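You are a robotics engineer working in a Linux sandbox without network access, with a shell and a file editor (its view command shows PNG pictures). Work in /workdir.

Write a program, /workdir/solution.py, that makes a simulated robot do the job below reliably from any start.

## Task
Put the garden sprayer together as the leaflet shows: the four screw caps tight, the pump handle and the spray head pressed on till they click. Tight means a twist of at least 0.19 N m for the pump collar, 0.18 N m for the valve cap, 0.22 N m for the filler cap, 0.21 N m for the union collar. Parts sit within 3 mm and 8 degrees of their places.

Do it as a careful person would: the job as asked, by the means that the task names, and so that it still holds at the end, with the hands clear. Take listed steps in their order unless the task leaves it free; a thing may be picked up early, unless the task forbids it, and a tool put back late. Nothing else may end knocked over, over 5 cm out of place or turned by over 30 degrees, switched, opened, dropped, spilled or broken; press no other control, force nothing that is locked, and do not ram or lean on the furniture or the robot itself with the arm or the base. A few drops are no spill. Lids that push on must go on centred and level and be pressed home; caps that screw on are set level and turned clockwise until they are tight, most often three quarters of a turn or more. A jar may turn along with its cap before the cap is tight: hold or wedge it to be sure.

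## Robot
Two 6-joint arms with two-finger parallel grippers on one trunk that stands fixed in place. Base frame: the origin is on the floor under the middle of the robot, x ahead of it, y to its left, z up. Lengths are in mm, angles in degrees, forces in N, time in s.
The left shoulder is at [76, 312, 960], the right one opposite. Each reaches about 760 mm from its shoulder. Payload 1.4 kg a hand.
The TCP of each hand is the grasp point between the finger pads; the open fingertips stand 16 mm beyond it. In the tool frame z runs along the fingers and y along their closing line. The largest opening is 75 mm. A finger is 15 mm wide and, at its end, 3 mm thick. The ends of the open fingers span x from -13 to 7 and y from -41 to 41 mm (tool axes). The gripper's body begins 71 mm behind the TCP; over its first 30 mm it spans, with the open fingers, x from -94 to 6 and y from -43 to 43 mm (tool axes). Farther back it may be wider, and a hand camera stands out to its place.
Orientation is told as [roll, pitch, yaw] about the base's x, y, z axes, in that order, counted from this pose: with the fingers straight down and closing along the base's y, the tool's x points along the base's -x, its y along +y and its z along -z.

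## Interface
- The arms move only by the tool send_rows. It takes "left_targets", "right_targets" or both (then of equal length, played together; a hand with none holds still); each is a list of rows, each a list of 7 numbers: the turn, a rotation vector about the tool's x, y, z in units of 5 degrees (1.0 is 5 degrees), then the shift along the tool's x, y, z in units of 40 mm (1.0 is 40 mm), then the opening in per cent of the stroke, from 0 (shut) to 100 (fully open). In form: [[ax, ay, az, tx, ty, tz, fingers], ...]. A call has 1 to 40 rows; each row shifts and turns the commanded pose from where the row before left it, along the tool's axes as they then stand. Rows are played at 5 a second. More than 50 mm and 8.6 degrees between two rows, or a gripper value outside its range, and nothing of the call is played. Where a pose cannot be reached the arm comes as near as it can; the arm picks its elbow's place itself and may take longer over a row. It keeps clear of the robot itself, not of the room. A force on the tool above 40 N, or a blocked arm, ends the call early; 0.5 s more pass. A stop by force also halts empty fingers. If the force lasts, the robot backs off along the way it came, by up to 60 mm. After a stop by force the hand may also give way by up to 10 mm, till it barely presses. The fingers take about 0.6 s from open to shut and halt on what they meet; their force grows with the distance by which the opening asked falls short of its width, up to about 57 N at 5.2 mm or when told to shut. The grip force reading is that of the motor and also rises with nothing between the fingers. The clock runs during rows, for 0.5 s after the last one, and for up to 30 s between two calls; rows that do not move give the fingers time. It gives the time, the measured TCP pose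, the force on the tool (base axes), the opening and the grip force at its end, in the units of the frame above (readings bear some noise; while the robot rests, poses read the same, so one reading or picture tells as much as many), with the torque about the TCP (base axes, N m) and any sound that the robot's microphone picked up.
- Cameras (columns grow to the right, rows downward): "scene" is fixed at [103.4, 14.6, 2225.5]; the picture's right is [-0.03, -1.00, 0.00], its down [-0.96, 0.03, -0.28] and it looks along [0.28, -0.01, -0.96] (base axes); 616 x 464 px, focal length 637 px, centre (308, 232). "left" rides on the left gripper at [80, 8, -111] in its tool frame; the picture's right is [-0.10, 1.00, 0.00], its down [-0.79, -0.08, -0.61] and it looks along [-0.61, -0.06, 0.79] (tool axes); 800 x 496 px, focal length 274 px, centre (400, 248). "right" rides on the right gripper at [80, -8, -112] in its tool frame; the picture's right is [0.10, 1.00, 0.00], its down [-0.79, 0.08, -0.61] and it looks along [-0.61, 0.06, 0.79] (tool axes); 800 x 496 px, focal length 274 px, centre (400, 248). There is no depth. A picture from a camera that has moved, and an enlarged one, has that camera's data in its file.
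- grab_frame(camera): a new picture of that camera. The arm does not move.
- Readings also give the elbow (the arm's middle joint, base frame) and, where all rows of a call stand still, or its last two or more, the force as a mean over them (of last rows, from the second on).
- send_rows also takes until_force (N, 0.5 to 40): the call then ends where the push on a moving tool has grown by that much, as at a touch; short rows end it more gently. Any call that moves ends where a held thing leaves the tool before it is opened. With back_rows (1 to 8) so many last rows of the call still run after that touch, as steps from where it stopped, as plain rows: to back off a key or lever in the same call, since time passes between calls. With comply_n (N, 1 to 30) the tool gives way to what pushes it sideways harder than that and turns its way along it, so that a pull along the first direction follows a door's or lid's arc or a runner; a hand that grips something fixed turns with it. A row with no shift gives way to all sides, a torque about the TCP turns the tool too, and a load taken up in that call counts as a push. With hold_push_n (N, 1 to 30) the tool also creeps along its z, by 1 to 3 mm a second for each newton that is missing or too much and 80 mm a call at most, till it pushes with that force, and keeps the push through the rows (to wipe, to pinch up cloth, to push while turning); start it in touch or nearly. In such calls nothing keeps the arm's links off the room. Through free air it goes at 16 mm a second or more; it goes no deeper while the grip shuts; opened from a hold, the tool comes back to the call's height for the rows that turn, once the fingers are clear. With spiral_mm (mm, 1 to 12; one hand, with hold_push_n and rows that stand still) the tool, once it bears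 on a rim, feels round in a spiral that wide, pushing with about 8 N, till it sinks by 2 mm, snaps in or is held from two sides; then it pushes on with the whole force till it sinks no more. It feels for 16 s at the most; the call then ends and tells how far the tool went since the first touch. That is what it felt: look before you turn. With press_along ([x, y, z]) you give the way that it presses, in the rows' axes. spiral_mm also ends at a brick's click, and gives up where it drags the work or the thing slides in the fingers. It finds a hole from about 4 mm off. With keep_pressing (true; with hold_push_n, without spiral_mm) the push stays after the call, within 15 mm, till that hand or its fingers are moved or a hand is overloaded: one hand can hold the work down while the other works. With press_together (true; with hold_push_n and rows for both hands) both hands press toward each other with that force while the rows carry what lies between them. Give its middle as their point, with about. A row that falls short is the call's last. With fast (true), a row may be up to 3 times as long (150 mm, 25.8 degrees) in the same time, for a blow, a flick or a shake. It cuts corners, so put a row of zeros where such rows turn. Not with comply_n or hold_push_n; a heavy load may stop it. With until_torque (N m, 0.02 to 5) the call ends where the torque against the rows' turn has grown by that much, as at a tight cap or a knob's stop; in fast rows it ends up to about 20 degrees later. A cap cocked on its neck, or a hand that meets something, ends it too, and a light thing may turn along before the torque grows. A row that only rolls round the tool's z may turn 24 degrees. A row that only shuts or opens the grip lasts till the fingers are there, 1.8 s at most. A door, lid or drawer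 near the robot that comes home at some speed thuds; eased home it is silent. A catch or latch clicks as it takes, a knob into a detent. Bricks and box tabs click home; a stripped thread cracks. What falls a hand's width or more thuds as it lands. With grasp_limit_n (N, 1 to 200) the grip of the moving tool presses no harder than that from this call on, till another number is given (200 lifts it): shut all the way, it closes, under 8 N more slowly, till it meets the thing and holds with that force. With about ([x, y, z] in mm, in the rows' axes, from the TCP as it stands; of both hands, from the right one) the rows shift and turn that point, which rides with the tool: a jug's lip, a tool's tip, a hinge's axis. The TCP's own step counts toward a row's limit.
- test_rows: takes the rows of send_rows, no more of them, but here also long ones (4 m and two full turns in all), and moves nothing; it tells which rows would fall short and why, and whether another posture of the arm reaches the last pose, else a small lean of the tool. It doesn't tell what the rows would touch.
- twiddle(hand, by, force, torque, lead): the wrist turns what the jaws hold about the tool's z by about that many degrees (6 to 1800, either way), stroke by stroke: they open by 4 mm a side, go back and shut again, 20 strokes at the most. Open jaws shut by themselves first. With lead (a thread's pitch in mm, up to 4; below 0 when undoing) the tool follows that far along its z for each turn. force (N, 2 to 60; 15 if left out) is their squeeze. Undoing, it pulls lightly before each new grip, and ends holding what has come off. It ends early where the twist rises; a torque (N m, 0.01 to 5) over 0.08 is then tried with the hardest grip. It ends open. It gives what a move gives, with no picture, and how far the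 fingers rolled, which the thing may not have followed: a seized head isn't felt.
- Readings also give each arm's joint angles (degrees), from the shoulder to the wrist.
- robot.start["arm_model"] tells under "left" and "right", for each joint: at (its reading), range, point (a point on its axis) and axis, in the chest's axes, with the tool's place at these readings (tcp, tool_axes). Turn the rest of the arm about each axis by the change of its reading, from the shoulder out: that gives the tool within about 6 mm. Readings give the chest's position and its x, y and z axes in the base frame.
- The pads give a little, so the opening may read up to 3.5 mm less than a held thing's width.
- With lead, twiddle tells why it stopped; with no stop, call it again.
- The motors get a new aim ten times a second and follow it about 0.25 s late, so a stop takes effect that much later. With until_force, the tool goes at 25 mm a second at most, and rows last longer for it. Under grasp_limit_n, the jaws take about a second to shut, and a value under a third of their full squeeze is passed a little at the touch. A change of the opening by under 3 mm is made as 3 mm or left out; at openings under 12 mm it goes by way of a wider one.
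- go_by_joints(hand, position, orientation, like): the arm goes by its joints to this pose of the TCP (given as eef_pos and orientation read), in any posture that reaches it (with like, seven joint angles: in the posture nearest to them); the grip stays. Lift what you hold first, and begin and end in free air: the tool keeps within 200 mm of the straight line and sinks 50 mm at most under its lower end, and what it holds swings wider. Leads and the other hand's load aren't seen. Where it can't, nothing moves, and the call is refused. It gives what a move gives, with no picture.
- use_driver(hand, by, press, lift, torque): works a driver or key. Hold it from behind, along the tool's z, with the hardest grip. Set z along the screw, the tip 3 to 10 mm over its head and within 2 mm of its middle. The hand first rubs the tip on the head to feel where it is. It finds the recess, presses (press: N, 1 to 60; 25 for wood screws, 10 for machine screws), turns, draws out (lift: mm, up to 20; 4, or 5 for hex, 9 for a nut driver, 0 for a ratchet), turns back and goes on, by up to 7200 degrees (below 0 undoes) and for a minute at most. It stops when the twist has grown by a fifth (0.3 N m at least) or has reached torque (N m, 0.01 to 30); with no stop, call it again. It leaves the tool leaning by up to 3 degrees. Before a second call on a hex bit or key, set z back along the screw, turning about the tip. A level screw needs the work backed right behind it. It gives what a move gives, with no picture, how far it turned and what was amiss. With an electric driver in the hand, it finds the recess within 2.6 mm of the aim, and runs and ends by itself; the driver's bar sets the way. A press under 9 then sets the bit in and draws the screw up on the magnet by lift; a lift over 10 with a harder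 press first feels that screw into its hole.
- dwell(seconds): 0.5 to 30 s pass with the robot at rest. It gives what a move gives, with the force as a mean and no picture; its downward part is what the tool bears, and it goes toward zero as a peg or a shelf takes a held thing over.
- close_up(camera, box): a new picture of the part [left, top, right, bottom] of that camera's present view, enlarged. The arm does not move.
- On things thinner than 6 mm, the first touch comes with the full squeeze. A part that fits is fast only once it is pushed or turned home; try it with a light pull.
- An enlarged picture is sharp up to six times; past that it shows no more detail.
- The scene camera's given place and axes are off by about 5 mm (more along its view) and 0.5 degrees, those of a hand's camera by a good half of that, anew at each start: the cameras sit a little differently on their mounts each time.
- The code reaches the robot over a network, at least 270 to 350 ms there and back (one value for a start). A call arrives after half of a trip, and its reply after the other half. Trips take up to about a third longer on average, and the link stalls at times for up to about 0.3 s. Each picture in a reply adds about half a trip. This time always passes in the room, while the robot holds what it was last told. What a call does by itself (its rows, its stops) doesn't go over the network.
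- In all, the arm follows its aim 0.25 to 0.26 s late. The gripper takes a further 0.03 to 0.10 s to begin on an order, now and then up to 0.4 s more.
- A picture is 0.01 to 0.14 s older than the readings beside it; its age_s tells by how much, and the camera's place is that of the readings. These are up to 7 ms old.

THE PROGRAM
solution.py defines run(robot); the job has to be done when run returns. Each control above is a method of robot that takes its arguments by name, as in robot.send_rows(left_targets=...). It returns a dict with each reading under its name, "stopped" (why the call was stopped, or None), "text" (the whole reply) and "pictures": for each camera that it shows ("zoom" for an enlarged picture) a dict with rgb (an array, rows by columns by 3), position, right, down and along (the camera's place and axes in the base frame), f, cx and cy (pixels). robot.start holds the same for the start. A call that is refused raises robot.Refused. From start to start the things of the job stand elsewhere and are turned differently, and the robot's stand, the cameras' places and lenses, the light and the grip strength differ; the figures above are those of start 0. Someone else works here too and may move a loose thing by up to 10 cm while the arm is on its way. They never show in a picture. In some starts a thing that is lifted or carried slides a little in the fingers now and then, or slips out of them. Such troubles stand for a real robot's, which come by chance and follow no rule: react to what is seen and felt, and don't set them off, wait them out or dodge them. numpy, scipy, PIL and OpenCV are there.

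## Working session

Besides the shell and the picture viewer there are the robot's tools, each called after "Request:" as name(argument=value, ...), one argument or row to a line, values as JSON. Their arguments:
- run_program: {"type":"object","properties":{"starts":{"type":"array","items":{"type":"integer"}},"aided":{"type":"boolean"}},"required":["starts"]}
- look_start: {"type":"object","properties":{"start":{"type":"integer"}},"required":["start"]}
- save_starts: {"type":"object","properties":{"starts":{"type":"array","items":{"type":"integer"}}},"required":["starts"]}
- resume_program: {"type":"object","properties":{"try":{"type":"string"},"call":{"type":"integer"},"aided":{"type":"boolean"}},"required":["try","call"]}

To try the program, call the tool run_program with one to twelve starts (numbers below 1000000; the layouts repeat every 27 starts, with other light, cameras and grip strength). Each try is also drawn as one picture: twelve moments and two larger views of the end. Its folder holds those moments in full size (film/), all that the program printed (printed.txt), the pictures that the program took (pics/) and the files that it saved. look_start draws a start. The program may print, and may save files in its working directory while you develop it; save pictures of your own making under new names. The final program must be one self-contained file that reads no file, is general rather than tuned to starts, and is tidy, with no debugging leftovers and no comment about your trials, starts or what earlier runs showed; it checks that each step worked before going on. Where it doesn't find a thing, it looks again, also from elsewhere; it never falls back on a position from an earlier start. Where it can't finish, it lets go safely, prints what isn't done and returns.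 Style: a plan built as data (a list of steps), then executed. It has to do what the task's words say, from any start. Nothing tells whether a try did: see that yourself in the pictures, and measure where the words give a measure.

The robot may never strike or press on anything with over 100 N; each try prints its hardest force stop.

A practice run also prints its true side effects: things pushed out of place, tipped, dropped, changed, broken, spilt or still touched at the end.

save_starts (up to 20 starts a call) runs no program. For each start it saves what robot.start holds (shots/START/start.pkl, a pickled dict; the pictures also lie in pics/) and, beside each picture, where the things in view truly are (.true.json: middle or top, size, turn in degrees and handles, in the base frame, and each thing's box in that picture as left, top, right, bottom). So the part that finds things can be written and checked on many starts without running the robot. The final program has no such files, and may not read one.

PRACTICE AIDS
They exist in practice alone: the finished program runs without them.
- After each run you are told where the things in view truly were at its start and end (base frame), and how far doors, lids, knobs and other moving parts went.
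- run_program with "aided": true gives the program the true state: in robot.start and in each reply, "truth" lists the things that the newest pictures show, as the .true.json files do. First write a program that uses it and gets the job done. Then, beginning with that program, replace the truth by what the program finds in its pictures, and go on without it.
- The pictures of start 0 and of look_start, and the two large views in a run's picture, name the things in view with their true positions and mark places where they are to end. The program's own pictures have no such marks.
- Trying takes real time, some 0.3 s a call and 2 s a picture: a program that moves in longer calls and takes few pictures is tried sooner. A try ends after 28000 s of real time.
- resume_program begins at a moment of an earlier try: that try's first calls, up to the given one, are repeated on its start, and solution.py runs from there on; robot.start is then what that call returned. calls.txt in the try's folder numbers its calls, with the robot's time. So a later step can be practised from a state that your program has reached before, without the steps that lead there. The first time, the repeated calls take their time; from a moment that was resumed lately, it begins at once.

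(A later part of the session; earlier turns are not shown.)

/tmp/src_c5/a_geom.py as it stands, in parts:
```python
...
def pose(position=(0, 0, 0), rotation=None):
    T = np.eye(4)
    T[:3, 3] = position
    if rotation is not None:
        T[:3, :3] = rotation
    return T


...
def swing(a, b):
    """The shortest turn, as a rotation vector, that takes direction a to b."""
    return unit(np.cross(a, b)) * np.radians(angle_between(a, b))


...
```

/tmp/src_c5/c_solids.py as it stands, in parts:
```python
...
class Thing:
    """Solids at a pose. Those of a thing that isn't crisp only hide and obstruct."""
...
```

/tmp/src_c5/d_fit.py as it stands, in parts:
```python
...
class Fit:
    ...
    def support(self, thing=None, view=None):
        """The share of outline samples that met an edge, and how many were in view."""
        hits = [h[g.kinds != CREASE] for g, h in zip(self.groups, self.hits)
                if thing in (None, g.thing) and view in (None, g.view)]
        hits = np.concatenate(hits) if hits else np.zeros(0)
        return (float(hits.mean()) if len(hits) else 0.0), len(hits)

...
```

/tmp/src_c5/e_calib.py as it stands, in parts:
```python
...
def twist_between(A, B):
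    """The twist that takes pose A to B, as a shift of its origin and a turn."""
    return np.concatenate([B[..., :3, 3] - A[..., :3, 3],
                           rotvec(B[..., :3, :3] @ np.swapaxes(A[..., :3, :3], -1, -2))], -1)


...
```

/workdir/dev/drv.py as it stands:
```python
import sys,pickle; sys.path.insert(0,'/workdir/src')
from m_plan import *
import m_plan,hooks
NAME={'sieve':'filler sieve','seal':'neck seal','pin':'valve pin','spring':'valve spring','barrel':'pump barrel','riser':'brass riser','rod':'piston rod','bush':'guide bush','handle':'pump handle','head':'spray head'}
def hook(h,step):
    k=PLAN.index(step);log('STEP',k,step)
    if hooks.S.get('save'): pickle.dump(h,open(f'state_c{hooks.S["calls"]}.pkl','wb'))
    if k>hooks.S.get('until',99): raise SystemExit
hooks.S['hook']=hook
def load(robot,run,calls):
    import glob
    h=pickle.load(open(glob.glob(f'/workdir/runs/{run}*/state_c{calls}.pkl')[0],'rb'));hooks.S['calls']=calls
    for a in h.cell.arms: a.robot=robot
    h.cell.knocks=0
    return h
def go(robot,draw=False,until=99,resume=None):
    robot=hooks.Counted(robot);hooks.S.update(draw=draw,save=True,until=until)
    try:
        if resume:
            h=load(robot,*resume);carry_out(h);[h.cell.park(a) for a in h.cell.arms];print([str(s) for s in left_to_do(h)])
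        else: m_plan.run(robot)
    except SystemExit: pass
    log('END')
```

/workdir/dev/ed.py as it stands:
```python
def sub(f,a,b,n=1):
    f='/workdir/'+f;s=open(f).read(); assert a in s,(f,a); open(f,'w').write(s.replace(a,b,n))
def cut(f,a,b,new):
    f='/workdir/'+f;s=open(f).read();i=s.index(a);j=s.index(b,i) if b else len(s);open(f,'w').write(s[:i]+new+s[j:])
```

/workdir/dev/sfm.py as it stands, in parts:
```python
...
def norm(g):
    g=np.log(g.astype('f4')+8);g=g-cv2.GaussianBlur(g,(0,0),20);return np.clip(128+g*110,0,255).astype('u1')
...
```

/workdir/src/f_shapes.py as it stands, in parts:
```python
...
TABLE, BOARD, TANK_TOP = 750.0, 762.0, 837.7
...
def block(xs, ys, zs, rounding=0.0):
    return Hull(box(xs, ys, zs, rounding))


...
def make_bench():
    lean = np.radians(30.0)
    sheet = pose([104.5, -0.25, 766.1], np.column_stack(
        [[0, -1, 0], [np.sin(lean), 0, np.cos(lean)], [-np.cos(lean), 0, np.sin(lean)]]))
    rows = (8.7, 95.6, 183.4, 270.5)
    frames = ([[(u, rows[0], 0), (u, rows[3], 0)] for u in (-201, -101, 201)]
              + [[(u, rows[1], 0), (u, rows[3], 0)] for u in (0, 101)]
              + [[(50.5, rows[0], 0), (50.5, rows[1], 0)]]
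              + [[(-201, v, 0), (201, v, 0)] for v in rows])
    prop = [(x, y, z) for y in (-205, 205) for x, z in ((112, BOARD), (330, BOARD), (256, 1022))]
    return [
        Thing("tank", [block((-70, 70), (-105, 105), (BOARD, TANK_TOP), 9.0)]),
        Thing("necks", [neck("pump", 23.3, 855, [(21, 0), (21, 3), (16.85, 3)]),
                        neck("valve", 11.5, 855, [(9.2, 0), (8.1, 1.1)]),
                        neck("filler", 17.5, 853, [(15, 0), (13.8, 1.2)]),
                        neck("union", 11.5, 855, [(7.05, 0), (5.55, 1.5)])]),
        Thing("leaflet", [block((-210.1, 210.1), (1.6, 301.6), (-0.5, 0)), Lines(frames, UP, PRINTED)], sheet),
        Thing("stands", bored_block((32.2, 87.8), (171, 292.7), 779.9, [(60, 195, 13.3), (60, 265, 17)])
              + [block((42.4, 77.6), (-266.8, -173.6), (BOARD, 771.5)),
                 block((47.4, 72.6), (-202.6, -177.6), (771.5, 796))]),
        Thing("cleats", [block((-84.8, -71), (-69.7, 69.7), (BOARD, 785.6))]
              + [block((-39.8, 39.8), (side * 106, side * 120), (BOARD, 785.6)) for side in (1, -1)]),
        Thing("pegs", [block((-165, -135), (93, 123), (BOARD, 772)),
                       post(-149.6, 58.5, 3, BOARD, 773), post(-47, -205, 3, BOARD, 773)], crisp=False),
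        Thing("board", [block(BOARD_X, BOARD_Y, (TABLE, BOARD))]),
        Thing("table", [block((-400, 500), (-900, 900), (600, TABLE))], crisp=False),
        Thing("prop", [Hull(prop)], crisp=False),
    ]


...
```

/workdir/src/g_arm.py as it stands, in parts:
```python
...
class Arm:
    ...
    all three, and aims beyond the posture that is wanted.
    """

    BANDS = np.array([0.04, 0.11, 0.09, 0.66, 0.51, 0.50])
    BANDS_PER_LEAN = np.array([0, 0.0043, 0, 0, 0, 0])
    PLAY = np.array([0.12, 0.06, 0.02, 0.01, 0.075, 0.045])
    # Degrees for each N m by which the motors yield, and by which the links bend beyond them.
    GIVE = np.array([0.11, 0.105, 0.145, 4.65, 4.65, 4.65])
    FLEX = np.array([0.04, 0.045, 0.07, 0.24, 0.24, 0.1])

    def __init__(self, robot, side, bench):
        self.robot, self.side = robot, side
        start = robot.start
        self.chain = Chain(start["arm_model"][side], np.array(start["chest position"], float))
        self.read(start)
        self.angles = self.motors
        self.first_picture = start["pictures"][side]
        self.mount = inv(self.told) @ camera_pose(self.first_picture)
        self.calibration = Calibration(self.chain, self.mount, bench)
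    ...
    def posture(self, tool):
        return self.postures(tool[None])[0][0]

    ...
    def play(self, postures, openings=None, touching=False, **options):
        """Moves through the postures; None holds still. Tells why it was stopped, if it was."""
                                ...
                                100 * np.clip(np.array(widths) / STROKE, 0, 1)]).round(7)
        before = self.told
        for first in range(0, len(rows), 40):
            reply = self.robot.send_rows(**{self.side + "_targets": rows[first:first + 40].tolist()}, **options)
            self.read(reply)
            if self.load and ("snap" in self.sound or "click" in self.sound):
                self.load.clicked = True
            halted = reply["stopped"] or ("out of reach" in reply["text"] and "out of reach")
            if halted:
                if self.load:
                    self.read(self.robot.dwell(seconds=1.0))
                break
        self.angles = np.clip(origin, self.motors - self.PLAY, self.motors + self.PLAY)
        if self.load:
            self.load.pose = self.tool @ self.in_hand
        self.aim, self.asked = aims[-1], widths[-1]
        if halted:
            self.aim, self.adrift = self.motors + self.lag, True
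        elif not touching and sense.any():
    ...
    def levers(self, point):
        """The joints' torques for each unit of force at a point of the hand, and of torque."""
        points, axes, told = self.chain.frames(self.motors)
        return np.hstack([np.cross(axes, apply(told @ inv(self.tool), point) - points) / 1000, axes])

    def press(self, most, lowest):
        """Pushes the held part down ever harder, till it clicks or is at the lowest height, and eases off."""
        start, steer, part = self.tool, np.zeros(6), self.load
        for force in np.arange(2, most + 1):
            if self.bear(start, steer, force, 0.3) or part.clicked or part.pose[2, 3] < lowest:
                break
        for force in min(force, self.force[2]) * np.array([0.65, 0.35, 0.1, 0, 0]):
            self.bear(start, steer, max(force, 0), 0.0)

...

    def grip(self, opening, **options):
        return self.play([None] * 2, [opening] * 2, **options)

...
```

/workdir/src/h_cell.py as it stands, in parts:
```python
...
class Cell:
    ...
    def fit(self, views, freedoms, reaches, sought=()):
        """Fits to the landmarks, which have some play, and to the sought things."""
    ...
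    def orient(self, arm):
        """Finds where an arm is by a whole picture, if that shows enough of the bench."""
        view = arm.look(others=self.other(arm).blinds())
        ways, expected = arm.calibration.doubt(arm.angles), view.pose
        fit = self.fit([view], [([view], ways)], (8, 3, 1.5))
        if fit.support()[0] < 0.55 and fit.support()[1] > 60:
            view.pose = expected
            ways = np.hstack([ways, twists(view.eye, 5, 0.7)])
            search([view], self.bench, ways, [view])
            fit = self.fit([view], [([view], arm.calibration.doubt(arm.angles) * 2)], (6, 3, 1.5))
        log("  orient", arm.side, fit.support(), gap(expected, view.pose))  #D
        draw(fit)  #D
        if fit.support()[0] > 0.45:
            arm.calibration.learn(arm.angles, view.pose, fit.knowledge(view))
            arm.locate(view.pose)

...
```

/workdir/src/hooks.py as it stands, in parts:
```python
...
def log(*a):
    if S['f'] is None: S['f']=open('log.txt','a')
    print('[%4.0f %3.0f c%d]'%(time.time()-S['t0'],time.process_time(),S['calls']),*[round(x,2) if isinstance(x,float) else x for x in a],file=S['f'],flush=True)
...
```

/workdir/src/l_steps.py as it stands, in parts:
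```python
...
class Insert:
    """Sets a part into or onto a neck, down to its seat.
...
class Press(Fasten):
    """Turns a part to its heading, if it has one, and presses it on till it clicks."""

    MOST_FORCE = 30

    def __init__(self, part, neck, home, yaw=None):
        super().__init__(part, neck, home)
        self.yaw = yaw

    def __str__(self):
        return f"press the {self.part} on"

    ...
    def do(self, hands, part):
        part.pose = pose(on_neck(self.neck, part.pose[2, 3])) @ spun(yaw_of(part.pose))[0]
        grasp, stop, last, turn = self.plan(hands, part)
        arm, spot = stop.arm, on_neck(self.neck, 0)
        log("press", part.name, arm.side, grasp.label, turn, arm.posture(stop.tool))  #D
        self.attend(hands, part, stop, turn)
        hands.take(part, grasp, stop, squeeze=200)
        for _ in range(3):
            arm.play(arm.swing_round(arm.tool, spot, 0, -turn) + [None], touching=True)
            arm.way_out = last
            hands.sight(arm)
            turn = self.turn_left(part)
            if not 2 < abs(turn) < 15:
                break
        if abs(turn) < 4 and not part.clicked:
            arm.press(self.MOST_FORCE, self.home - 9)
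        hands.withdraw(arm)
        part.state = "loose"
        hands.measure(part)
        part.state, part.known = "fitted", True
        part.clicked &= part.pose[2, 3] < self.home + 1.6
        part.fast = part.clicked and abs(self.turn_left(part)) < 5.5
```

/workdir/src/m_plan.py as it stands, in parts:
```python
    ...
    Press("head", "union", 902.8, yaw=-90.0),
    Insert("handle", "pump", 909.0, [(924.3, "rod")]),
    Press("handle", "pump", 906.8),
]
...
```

```bash
cd /workdir; grep -v "pic \|orient\|approach\|bear" runs/030_start2/log.txt | awk '/c1120/{f=1} f' | cut -c1-210 | head -90
```

```text
[ 521  77 c1120]   measure handle (0.8382352941176471, 204) [  0.43   0.31 908.63] 0.06 -168.78
[ 521  77 c1120] STEP 20 press the handle on
[ 521  77 c1120] press handle right (1.0, 21.95, 50, 28.1, 8, 7.0) 0.0 [15.84 29.76 73.8  24.24  4.69 -0.84]
[ 524  77 c1121] travel left 1 20 [2.01 0.57] False
[ 524  77 c1122] travel right 1 3 [0.65 0.21] False
[ 526  78 c1123] travel left 1 16 [2.26 0.15] False
[ 528  78 c1125] travel right 1 3 [1.61 0.13] False
[ 530  79 c1127]   look handle (0.9006622516556292, 151) [ 0.94  0.52 -0.44] 0.37 nudge (1.1124947079984318, 0.08601287313559243)
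[ 532  79 c1129]   look handle (0.8780487804878049, 164) [0.33 0.28 0.04] 0.12 nudge (0.4965393459561506, 0.14771450929699603)
[ 534  79 c1131]   at grasp [-0.16  0.92  1.46  0.06 -0.05  0.25]
[ 536  79 c1132]   gripped 42.0 of 43.9
[ 542  80 c1135]   sight (0.84, 175) None off [  1.41   2.05 910.16] guide None lean [0.53 0.26] F [-1.4 -0.4  0.9] hand [22.62 -0.19 26.19]
[ 605  81 c1164]   TEXT stopped in row 2 (right hand): the arm was blocked; the commanded pose is now the measured one
[ 626  82 c1174]   measure handle (0.8465116279069768, 215) [  0.02  -0.16 908.87] 0.2 -168.73
[ 626  82 c1174] STEP 20 press the handle on
[ 626  82 c1174] press handle right (1.0, 21.95, 50, 28.1, 8, 7.0) 0.0 [15.87 29.9  73.47 24.65  4.82 -0.91]
[ 628  82 c1175] travel left 1 16 [3.12 0.97] False
[ 629  82 c1177] travel right 1 4 [1.49 0.25] False
[ 631  82 c1178] travel left 1 19 [7.8  0.35] False
[ 633  83 c1180] travel right 1 3 [1.3 0.3] False
[ 635  84 c1182]   look handle (0.8940397350993378, 151) [ 0.53  0.65 -0.64] 0.35 nudge (0.812719901114753, 0.0662851948606093)
[ 638  84 c1185]   look handle (0.8641975308641975, 162) [0.24 0.5  0.09] 0.11 nudge (1.6846348509490299, 0.04363398752507527)
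[ 639  84 c1186]   at grasp [ 0.36 -0.23 -0.01  0.04  0.09  0.  ]
[ 639  84 c1187]   gripped 42.0 of 43.9
[ 643  85 c1190]   sight (0.8287292817679558, 181) None off [  1.39   0.26 909.5 ] guide None lean [-0.21  0.04] F [-2.2  0.5 -0.6] hand [21.75  0.21 25.51]
[ 721  87 c1228]   measure handle (0.84, 200) [  0.28  -0.17 908.78] 0.08 -168.84
[ 721  87 c1228] STEP 20 press the handle on
[ 721  87 c1228] press handle right (1.0, 21.95, 50, 28.1, 8, 7.0) 0.0 [15.92 29.51 74.19 24.02  4.59 -0.79]
[ 724  87 c1229] travel left 1 19 [3.06 0.58] False
[ 724  87 c1230] travel right 1 3 [2.72 0.18] False
[ 728  87 c1231] travel left 1 21 [9.79 1.4 ] False
[ 730  88 c1233] travel right 1 3 [1.75 0.13] False
[ 733  89 c1235]   look handle (0.9072847682119205, 151) [ 0.51  0.04 -0.63] 0.38 nudge (1.2611092179540042, 0.0679907795711967)
[ 735  89 c1237]   look handle (0.8580246913580247, 162) [0.12 0.22 0.13] 0.16 nudge (0.9510893167312258, 0.171173218961387)
[ 736  89 c1238]   at grasp [-0.77  0.89  0.22  0.12  0.29 -0.02]
[ 739  89 c1239]   gripped 42.0 of 43.9
[ 745  90 c1242]   sight (0.8176795580110497, 181) None off [  0.49   1.28 908.81] guide None lean [0.73 0.17] F [-2.8 -0.8  0.6] hand [21.64 -0.2  25.82]
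[ 805  90 c1270]   TEXT stopped in row 2 (right hand): the arm was blocked; the commanded pose is now the measured one
[ 828  92 c1280]   measure handle (0.8403755868544601, 213) [ -0.63   0.3  908.51] 0.32 -168.56
[ 828  92 c1280] STEP 20 press the handle on
[ 828  92 c1280] press handle right (1.0, 21.95, 50, 28.1, 8, 7.0) 0.0 [15.82 29.67 73.85 24.33  4.87 -0.83]
[ 832  92 c1282] travel left 1 21 [1.54 0.3 ] False
[ 833  92 c1284] travel right 1 4 [1.11 0.39] False
[ 836  92 c1285] travel left 1 20 [1.75 0.27] False
[ 838  93 c1287] travel right 1 3 [1.27 0.12] False
[ 840  94 c1289]   look handle (0.9276315789473685, 152) [ 0.13  0.66 -0.43] 0.45 nudge (1.0685261701031177, 0.07729005446177993)
[ 843  94 c1291]   look handle (0.845679012345679, 162) [0.11 0.13 0.13] 0.16 nudge (1.2721462265150032, 0.10587244674280254)
[ 843  94 c1291]   at grasp [ 0.05  0.02  0.69  0.06 -0.11 -0.03]
[ 847  94 c1292]   gripped 42.0 of 43.9
[ 853  95 c1295]   sight (0.8092485549132948, 173) None off [  0.6    0.75 908.99] guide None lean [-0.02  0.44] F [-0.7 -0.9  1.8] hand [22.73  0.1  25.88]
[ 936  95 c1324]   TEXT stopped in row 2 (right hand): the arm was blocked; the commanded pose is now the measured one
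[ 961  97 c1334]   measure handle (0.8413461538461539, 208) [ -0.45  -0.26 908.57] 0.18 -168.5
[ 961  97 c1334] STEP 20 press the handle on
[ 961  97 c1334] press handle right (1.0, 21.95, 50, 28.1, 8, 7.0) 0.0 [15.84 29.57 74.06 24.28  4.91 -0.9 ]
[ 964  97 c1335] travel left 1 20 [5.03 0.55] False
[ 966  97 c1337] travel right 1 4 [2.02 0.28] False
[ 968  98 c1338] travel left 1 18 [4.34 0.3 ] False
[ 971  98 c1340] travel right 1 3 [1.44 0.12] False
[ 973  99 c1342]   look handle (0.8947368421052632, 152) [-0.09 -0.53 -0.19] 0.41 nudge (0.6136581848132013, 0.07941880516405399)
[ 977  99 c1345]   look handle (0.8597560975609756, 164) [ 0.29  0.55 -0.08] 0.16 nudge (1.7522411747429616, 0.14974311874124424)
[ 978  99 c1346]   at grasp [-0.79  0.17  0.66  0.1  -0.09  0.03]
[ 982  99 c1347]   gripped 42.0 of 43.9
[ 989 101 c1350]   sight (0.8089887640449438, 178) None off [  1.08   0.09 909.15] guide None lean [0.11 0.23] F [-2.1  0.4  0. ] hand [21.51  0.04 27.19]
[1075 101 c1385]   TEXT heard: thud
[1078 102 c1388]   measure handle (0.20454545454545456, 44) [ -21.59   -7.55 1095.77] 8.63 -168.05
[1080 102 c1390]   measure handle (0.20454545454545456, 44) [ -26.94  -10.1  1093.  ] 6.56 -167.42
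[1080 102 c1390] TROUBLE press the handle on : the handle isn't seen on its neck
[1080 102 c1390] STEP 19 fit the handle
[1082 102 c1391] travel left 1 18 [4.55 0.8 ] False
[1083 102 c1393] travel right 1 18 [1.19 0.31] False
[1083 102 c1393] inspect handle [  0.    0.  939.1]
[1085 102 c1394] travel left 1 26 [16.76  1.64] False
[1086 103 c1396] travel left 1 3 [0.67 0.41] False
[1089 103 c1399] travel left 1 7 [2.2  0.62] False
[1091 105 c1401] sweep [-90. -15. 762.] 1.1310253
[1094 105 c1402] travel right 1 10 [2.11 0.38] False
[1098 106 c1404] sweep [ 54.    9.  837.2] 0.88689715
[1101 106 c1405] travel left 1 5 [1.87 0.05] False
[1106 107 c1407] sweep [ 42.  -78.  837.2] 0.4782009
[1112 107 c1408] travel right 1 9 [2.01 0.32] False
[1114 108 c1410] sweep [ 60.   21.  837.2] 0.27045718
[1117 108 c1411] travel left 1 16 [1.46 0.29] False
[1119 109 c1413] sweep [ 45.  -75.  837.2] 0.13364044
[1121 109 c1414] travel right 1 16 [2.16 0.94] False
[1124 111 c1416] sweep [-27.   75.  837.2] 0.1259932
[1126 111 c1417] travel left 1 6 [0.96 0.34] False
[1130 113 c1419]   finding handle [ 33.19 -10.06 857.03] 58.73 [-0.05 -0.31  0.07  0.  ] False
[1130 113 c1419] inspect handle [-238.85  148.11  762.29]
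[1131 113 c1420] travel left 1 10 [3.82 0.57] False
[1135 114 c1423] travel left 1 10 [4.15 0.55] False
```

View /workdir/runs/030_start2/film.png

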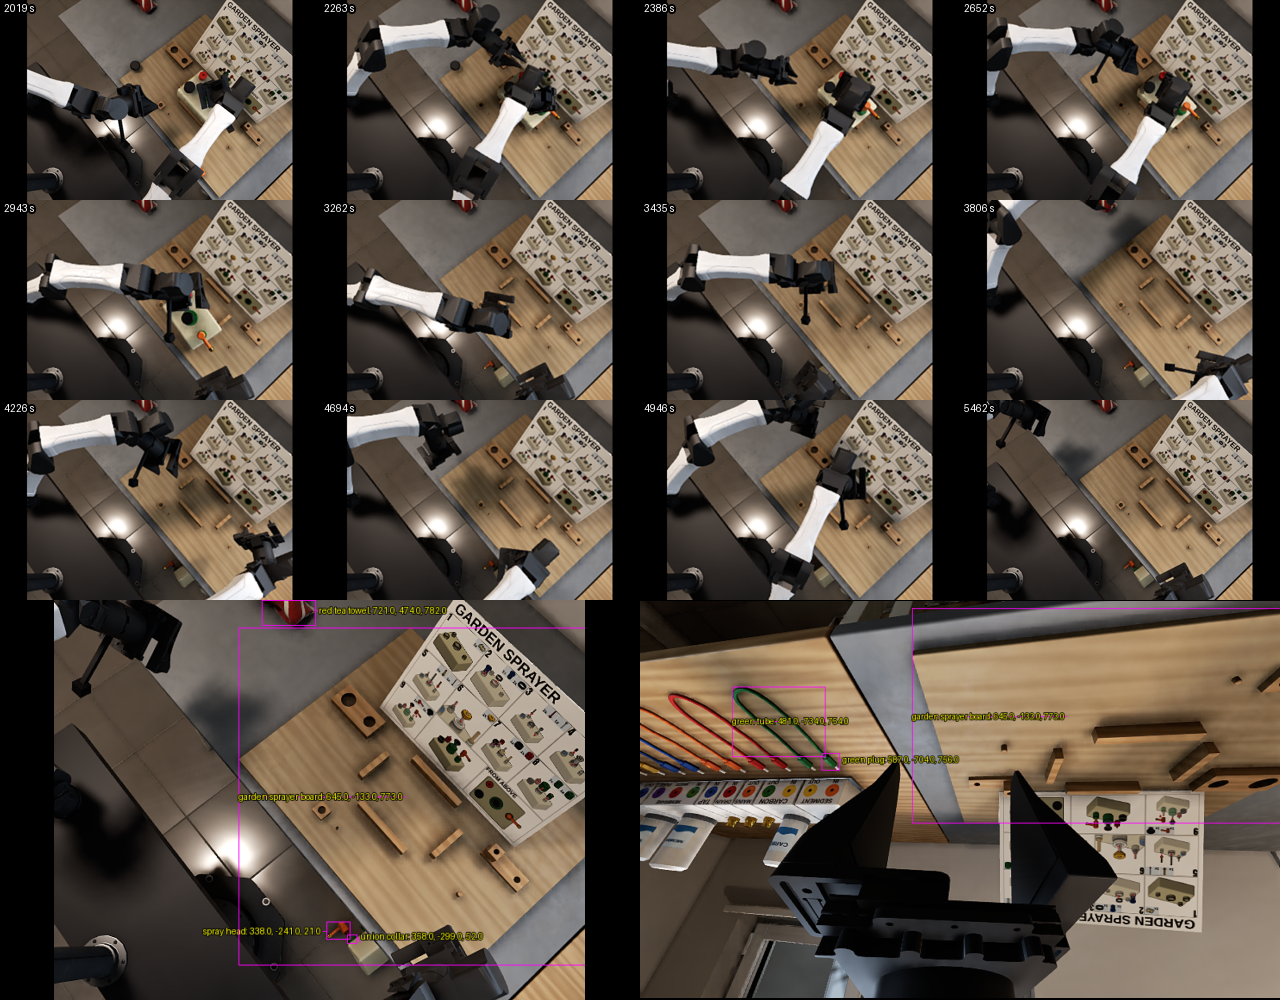

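```bash
cd /workdir; grep "bear\|TEXT" runs/030_start2/log.txt | awk '/c135[0-9]/{f=1} f' | cut -c1-170 | head -38;  grep "bear\|TEXT" runs/030_start2/log.txt | awk '/c1322/{f=1} f' | cut -c1-170 | head -9
```

```text
[ 994 101 c1351]   bear 2 [  2.67   1.01 910.84] [0.02 0.77] [1.3 0.8 6.9] [-0.    0.3   0.12  2.47 -0.47 -0.08] False
[ 997 101 c1352]   bear 3 [  0.64  -1.89 908.24] [ 0.26 -0.13] [-1.6 -0.4  1.7] [ 0.05  0.36 -0.13  3.27  0.05 -0.1 ] False
[1000 101 c1353]   bear 4 [  1.3    1.85 909.23] [0.13 0.23] [-1.7 -0.5  6.7] [ 0.05  0.31  0.73  3.49  0.48 -0.59] False
[1002 101 c1354]   bear 5 [  3.95  -1.47 911.26] [-0.08  0.71] [2.5 1.  8.6] [ 0.17  0.41  0.5   4.72 -0.81  0.47] False
[1005 101 c1355]   bear 6 [  0.76   0.14 908.91] [ 0.25 -0.01] [-1.   0.3  4.3] [ 0.21  0.52  0.09  5.8  -0.78 -0.55] False
[1008 101 c1356]   bear 7 [  2.35  -0.5  910.5 ] [0.01 0.66] [1.8 0.9 8.8] [-0.01  0.85  0.12  6.64 -0.81  0.47] False
[1010 101 c1357]   bear 8 [ -0.77   0.27 908.08] [ 0.54 -0.57] [ 0.4 -0.1  4. ] [ 0.03  0.63  0.61  6.46 -0.55 -0.09] False
[1013 101 c1358]   bear 9 [  1.49  -1.6  910.57] [0.22 0.47] [ 0.4  0.  13.3] [-0.05  0.96  0.59  7.25 -0.01 -0.03] False
[1016 101 c1359]   bear 10 [  0.9   -2.07 909.98] [0.21 0.32] [ 1.8 -0.1 11.3] [ 0.13  1.02  0.16  8.67 -0.08 -0.02] False
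[1018 101 c1360]   bear 11 [ -0.61  -0.   908.33] [ 0.26 -0.15] [-0.3  0.5 10.3] [ 0.08  0.95  0.61  8.98 -0.08 -0.04] False
[1021 101 c1361]   bear 12 [  0.58  -2.65 909.06] [0.23 0.13] [-1.1  0.1 13.4] [ 0.03  1.11  0.87  9.41 -0.65 -0.09] False
[1023 101 c1362]   bear 13 [  0.37  -0.44 910.14] [0.02 0.43] [ 0.7  0.6 14.8] [ 0.16  1.29  0.56 10.59 -0.15 -0.03] False
[1025 101 c1363]   bear 14 [  0.66  -2.73 909.44] [0.24 0.09] [ 0.4  0.9 13.4] [ 0.03  1.17  0.83 11.24 -0.71 -0.07] False
[1027 101 c1364]   bear 15 [  0.62  -0.76 910.03] [0.3 0.2] [ 1.   0.2 15.5] [ 0.09  1.18  1.17 11.62 -0.66 -0.6 ] False
[1029 101 c1365]   bear 16 [  0.39  -3.03 909.63] [0.24 0.11] [-0.3  0.2 15.3] [ 0.02  1.34  1.01 12.54 -0.74 -0.08] False
[1032 101 c1366]   bear 17 [ -1.61  -1.15 907.55] [ 0.25 -0.05] [ 1.2  0.4 15.9] [ 0.08  1.46  0.71 13.33 -0.79 -0.07] False
[1034 101 c1367]   bear 18 [ -1.58  -3.03 907.49] [0.21 0.19] [-1.1  0.5 19.4] [-0.04  1.78  0.64 13.92 -0.78 -0.07] False
[1037 101 c1368]   bear 19 [ -1.33  -1.08 908.51] [0.13 0.54] [ 1.9  0.6 20.2] [-0.13  1.96  0.5  14.96 -0.74 -0.07] False
[1039 101 c1369]   bear 20 [ -1.03  -3.5  907.83] [0.26 0.12] [ 0.5  0.2 19. ] [-0.03  1.84  0.82 15.6  -0.81 -0.02] False
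[1040 101 c1370]   bear 21 [ -1.09  -1.43 908.31] [0.23 0.27] [ 1.7  0.3 21.3] [ 0.04  1.88  0.99 16.07 -0.76 -0.07] False
[1043 101 c1371]   bear 22 [ -0.98  -3.52 908.29] [0.22 0.27] [ 1.9  0.8 20.9] [-0.06  2.06  0.82 16.99 -0.81 -0.04] False
[1045 101 c1372]   bear 23 [ -1.79  -2.38 906.98] [0.26 0.1 ] [ 2.8  1.4 20.3] [-0.05  2.08  0.83 17.73 -0.75 -0.07] False
[1047 101 c1373]   bear 24 [ -2.87  -3.85 902.92] [ 0.42 -0.49] [ 0.6  1.2 19.5] [-0.12  1.92  1.16 17.97 -0.67 -0.11] False
[1050 101 c1374]   bear 25 [ -1.02  -3.8  904.02] [0.19 0.33] [ 2.6  1.3 25.5] [-0.11  2.2   1.4  18.22 -0.65 -0.04] False
[1052 101 c1375]   bear 26 [ -0.98  -3.68 903.68] [0.06 0.21] [ 3.2  2.8 24.5] [-0.05  2.19  1.35 19.3  -0.78 -0.05] False
[1054 101 c1376]   bear 27 [ -0.93  -3.34 903.75] [0.14 0.12] [ 1.2  0.1 27.4] [ 0.04  2.19  1.61 19.74 -0.98 -0.65] False
[1055 101 c1377]   bear 28 [ -1.18  -2.74 903.58] [0.08 0.23] [ 0.5  0.8 28.1] [ 0.    2.31  1.46 20.66 -0.94 -0.17] False
[1057 101 c1378]   bear 29 [ -2.03  -4.19 902.07] [ 0.23 -0.11] [-1.4  0.7 26.1] [-0.02  2.38  1.66 21.31 -1.05 -0.63] False
[1059 101 c1379]   bear 30 [ -0.65  -1.05 905.27] [-0.    0.61] [ 2.7  0.6 32.5] [-0.01  2.54  1.85 21.72 -1.13 -0.12] False
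[1062 101 c1380]   bear 19.5 [  1.93  -1.53 909.37] [-0.92  2.16] [-1.6 -0.5 -2.9] [-0.05  3.31 -0.31 18.54 -1.03  0.22] False
[1064 101 c1381]   bear 10.5 [ 10.44   1.45 932.13] [-1.85  5.35] [-3.6 -2.4 -2.5] [ 0.29  4.24 -2.21 16.14 -0.94 -0.76] False
[1066 101 c1382]   bear 3.0 [ 24.19   7.19 983.97] [-3.91 11.48] [-1.6  0.3 -7.6] [ 0.33  6.95 -7.12 19.5  -0.96 -0.26] False
[1068 101 c1383]   bear 0.0 [  14.8     8.54 1052.58] [-4.02 12.03] [ 0.8  0.1 -6.3] [  0.01  14.18 -17.77  24.64  -1.17  -0.81] False
[1071 101 c1384]   bear 0.0 [ -22.69   -7.29 1099.2 ] [-2.63  7.88] [ 3.5  0.8 -4.6] [  0.28  33.52 -53.18  41.07  -1.48  -0.09] False
[1075 101 c1385]   TEXT heard: thud
[1181 120 c1438]   TEXT heard: thud, thud, thud, thud
[1447 197 c1615]   TEXT right hand out of reach, approached as far as the arm can: row 1 (row 1: the arm would meet the robot's body; short by 8.0 mm and 1.0 degrees)
[ 930  95 c1322]   bear 28 [ -1.9   -3.33 903.59] [-0.04  0.28] [-1.2  0.3 27.9] [-0.07  2.17  1.52 20.99 -1.06  0.02] False
[ 932  95 c1323]   bear 29 [ -1.23  -1.98 905.12] [-0.09  0.68] [ 1.7  1.1 30.3] [ 0.08  2.36  1.61 21.51 -0.96 -0.71] False
[ 936  95 c1324]   TEXT stopped in row 2 (right hand): the arm was blocked; the commanded pose is now the measured one
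[ 940  95 c1325]   bear 30 [  3.45  -1.44 910.11] [-0.56  1.7 ] [-2.4 -1.   9.4] [-0.02 -0.23  0.45 -0.54  0.02  0.03] False
[ 944  95 c1326]   bear 6.11 [  2.98   1.79 910.35] [-0.47  0.89] [ 0.4 -0.1 12.7] [ 0.01  0.28 -0.    6.17  0.66  0.69] False
[ 946  95 c1327]   bear 3.29 [  5.05  -1.44 910.73] [-0.49  0.59] [ 0.5 -0.6  9.6] [ 0.12 -0.17  0.33  3.55  0.1   0.57] False
[ 949  95 c1328]   bear 0.94 [  3.7    0.34 910.71] [-0.36  0.45] [2.  0.8 4. ] [ 0.27 -0.73  0.04  1.78  0.05 -0.51] False
[ 952  95 c1329]   bear 0.0 [  3.57   1.76 911.92] [-0.32  0.58] [3.3 1.  4.7] [ 0.16 -0.71 -0.09  0.98  0.02  0.12] False
[ 955  95 c1330]   bear 0.0 [  2.9    0.93 909.7 ] [ 0.01 -0.26] [ 0.5 -0.2  3.1] [ 0.18 -0.85  0.52  0.34 -0.54  0.56] False
```

```bash
cd /workdir/dev; python - <<'E'
from ed import *
cut('src/g_arm.py','''    def press(self, most, lowest):''','''    def grip(self''','''    def torques(self):
        return self.levers(self.tool[:3, 3]) @ [*self.force, *self.moment]

    def press(self, most, lowest):
        """Pushes the held part down ever harder, till it clicks or is at the lowest height, and eases off."""
        start, steer, part = self.tool, np.zeros(6), self.load
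        for force in np.arange(2, most + 1):
            if self.bear(start, steer, force, 0.3):
                return
            if part.clicked or part.pose[2, 3] < lowest or np.abs(self.aim - self.motors).max() > self.MOST_GIVE:
                break
        for force in min(force, self.force[2]) * np.array([0.65, 0.35, 0.1, 0]):
            if self.bear(start, steer, max(force, 0), 0.0):
                return

    def bear(self, start, steer, force, sink):
        """Loads the joints for a force straight down, and steers against lean and sideways push."""
        tool = pose([*start[:2, 3] + steer[:2], min(self.tool[2, 3], start[2, 3]) - sink], rot(steer[3:]) @ start[:3, :3])
        torques = force * self.levers(self.load.pose[:3, 3])[:, 2]
        halted = self.play([self.posture(tool) - (self.GIVE + self.FLEX) * torques, None], touching=True)
        self.angles = self.motors + self.FLEX * self.torques()
        self.load.pose = self.tool @ self.in_hand
        steer[:2] += 0.15 * (self.force[:2] - np.clip(self.force[:2], -1.5, 1.5))
        steer[3:] += 0.4 * twist_between(self.tool, start)[3:]
        log("  bear", force, self.load.pose[:3, 3], np.degrees(swing(self.load.axis, UP))[:2], self.force, self.aim - self.motors, self.load.clicked)  #D
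        return halted or np.linalg.norm((self.tool - start)[:2, 3]) > 8

''')
sub('src/g_arm.py','''    FLEX = np.array([0.04, 0.045, 0.07, 0.24, 0.24, 0.1])
''','''    FLEX = np.array([0.04, 0.045, 0.07, 0.24, 0.24, 0.1])
    MOST_GIVE = 19.0
''')
sub('src/g_arm.py','''        if halted:
            self.aim, self.adrift = self.motors + self.lag, True
        elif''','''        strained = self.motors + self.lag - self.GIVE * self.torques()
        if touching and np.abs(self.aim - strained).max() > 6:
            log("AIM LOST", self.aim - strained)  #D
            halted = halted or "the arm has let go of its aim"
        if halted:
            self.aim, self.adrift = strained if touching else self.motors + self.lag, True
        elif''')
sub('src/l_steps.py','MOST_FORCE = 30','MOST_FORCE = 25')
sub('src/l_steps.py','''        part.clicked &= part.pose[2, 3] < self.home + 1.6
''','''        part.clicked &= part.pose[2, 3] < self.home + 2.5
''')
sub('src/m_plan.py','''    Insert("handle", "pump", 909.0, [(924.3, "rod")]),
    Press("handle", "pump", 906.8),''','''    Insert("handle", "pump", 909.8, [(924.3, "rod")]),
    Press("handle", "pump", 908.4),''')
sub('src/f_shapes.py','''        Thing("cleats", [block((-84.8, -71), (-69.7, 69.7), (BOARD, 785.6))]
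              + [block((-39.8, 39.8), (side * 106, side * 120), (BOARD, 785.6)) for side in (1, -1)]),''','''        Thing("cleats", [block((side * 71, side * 84.8), (-69.7, 69.7), (BOARD, 785.6)) for side in (1, -1)]
              + [block((-39.8, 39.8), (side * 106, side * 120), (BOARD, 785.6)) for side in (1, -1)]),''')
sub('src/h_cell.py','''log("  orient", arm.side, fit.support(), gap(expected, view.pose))''','''log("  orient", arm.side, fit.support(), gap(expected, view.pose), "tank", fit.support(self.bench[0]), fit.support(self.bench[1]))''')
E
cd ..; grep -n "halted\|adrift" src/*.py; ls runs/030_start2/*.pkl; grep -c . runs/030_start2/log.txt; grep "orient" runs/030_start2/log.txt | tail -30 | head -5; grep -n "pic" runs/030_start2/log.txt | tail -1
```

```text
src/g_arm.py:44:        self.asked, self.adrift = STROKE, True
src/g_arm.py:169:            halted = reply["stopped"] or ("out of reach" in reply["text"] and "out of reach")
src/g_arm.py:170:            if halted:
src/g_arm.py:181:            halted = halted or "the arm has let go of its aim"
src/g_arm.py:182:        if halted:
src/g_arm.py:183:            self.aim, self.adrift = strained if touching else self.motors + self.lag, True
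src/g_arm.py:190:        return halted
src/g_arm.py:199:        if self.adrift or np.abs(surplus).max() > 1.5:
src/g_arm.py:200:            self.aim, self.adrift = self.aim - surplus, True
src/g_arm.py:216:        self.aim, self.lag, self.unsure, self.adrift = aim, np.zeros(6), 9.0, False
src/g_arm.py:294:        halted = self.play([self.posture(tool) - (self.GIVE + self.FLEX) * torques, None], touching=True)
src/g_arm.py:300:        return halted or np.linalg.norm((self.tool - start)[:2, 3]) > 8
src/h_cell.py:143:            if arm.adrift:
src/l_steps.py:230:        halted = arm.play(arm.swing_round(pressed, spot, first, last, self.PITCH), touching=True, **limit)
src/l_steps.py:232:        log(" stroke", turn, bool(halted), arm.twist(spot), arm.force)  #D
src/l_steps.py:233:        if halted and turn < stop.sweep - 14:
runs/030_start2/state_c1030.pkl
runs/030_start2/state_c1069.pkl
runs/030_start2/state_c1120.pkl
runs/030_start2/state_c1174.pkl
runs/030_start2/state_c1228.pkl
runs/030_start2/state_c1280.pkl
runs/030_start2/state_c1334.pkl
runs/030_start2/state_c1390.pkl
runs/030_start2/state_c1530.pkl
runs/030_start2/state_c1659.pkl
runs/030_start2/state_c1794.pkl
runs/030_start2/state_c1937.pkl
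runs/030_start2/state_c2072.pkl
runs/030_start2/state_c2208.pkl
runs/030_start2/state_c2347.pkl
runs/030_start2/state_c874.pkl
runs/030_start2/state_c920.pkl
runs/030_start2/state_c939.pkl
runs/030_start2/state_c982.pkl
2071
[2705 569 c2384]   orient right (0.4846938775510204, 196) (3.2866949548515767, 0.6682731608911009)
[2711 570 c2387]   orient right (0.8454545454545455, 110) (0.37549208674688017, 0.27441549483804534)
[2718 573 c2390]   orient left (0.49142857142857144, 175) (3.446855623025827, 0.5418196334885979)
[2721 574 c2393]   orient right (0.85, 60) (0.3261812384579325, 0.23560664001807152)
[2726 575 c2396]   orient right (0.2986425339366516, 221) (13.702638338436236, 0.6939205174669946)
2066:[2865 622 c2475]   pic 418 
```

```bash
cd /workdir; ls; wc -l src/*; cat solution.py; ls dev; ls runs | tail -5
```

```text
dev
mont.py
pics
runs
shots
solution.py
src
start0
      0 src/__pycache__
     92 src/a_geom.py
     90 src/b_chain.py
    207 src/c_solids.py
    268 src/d_fit.py
     88 src/e_calib.py
    228 src/f_shapes.py
    322 src/g_arm.py
    315 src/h_cell.py
     32 src/hooks.py
    361 src/i_find.py
    238 src/j_grasp.py
    189 src/k_skill.py
    291 src/l_steps.py
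     82 src/m_plan.py
   2803 total
import sys; sys.path.insert(0,'/workdir/dev')
from drv import go
def run(robot): go(robot,draw=True,resume=('025',874))
L6.pkl
P13.pkl
P15.pkl
P9.pkl
__pycache__
col.py
drv.py
ed.py
exp1.py
f1.py
f2.py
f3.py
f4.py
fake.py
flex.py
fr1.py
fr2.py
fr3.py
fr4.py
fr5.py
fr6.py
fr7.py
lg.sh
mos.py
p1.py
p2.py
pfit.py
pic.py
pl.py
rb.py
ref.png
sfm.py
sv.py
t1.py
t10.py
t11.py
t12.py
t13.py
t14.py
t15.py
t16.py
t17.py
t18.py
t2.py
t20.py
t3.py
t4.py
t5.py
t6.py
t7.py
t8.py
t9.py
viz.py
026_start2
027_start2
028_start2
029_start2
030_start2wc: src/__pycache__: Is a directory
```

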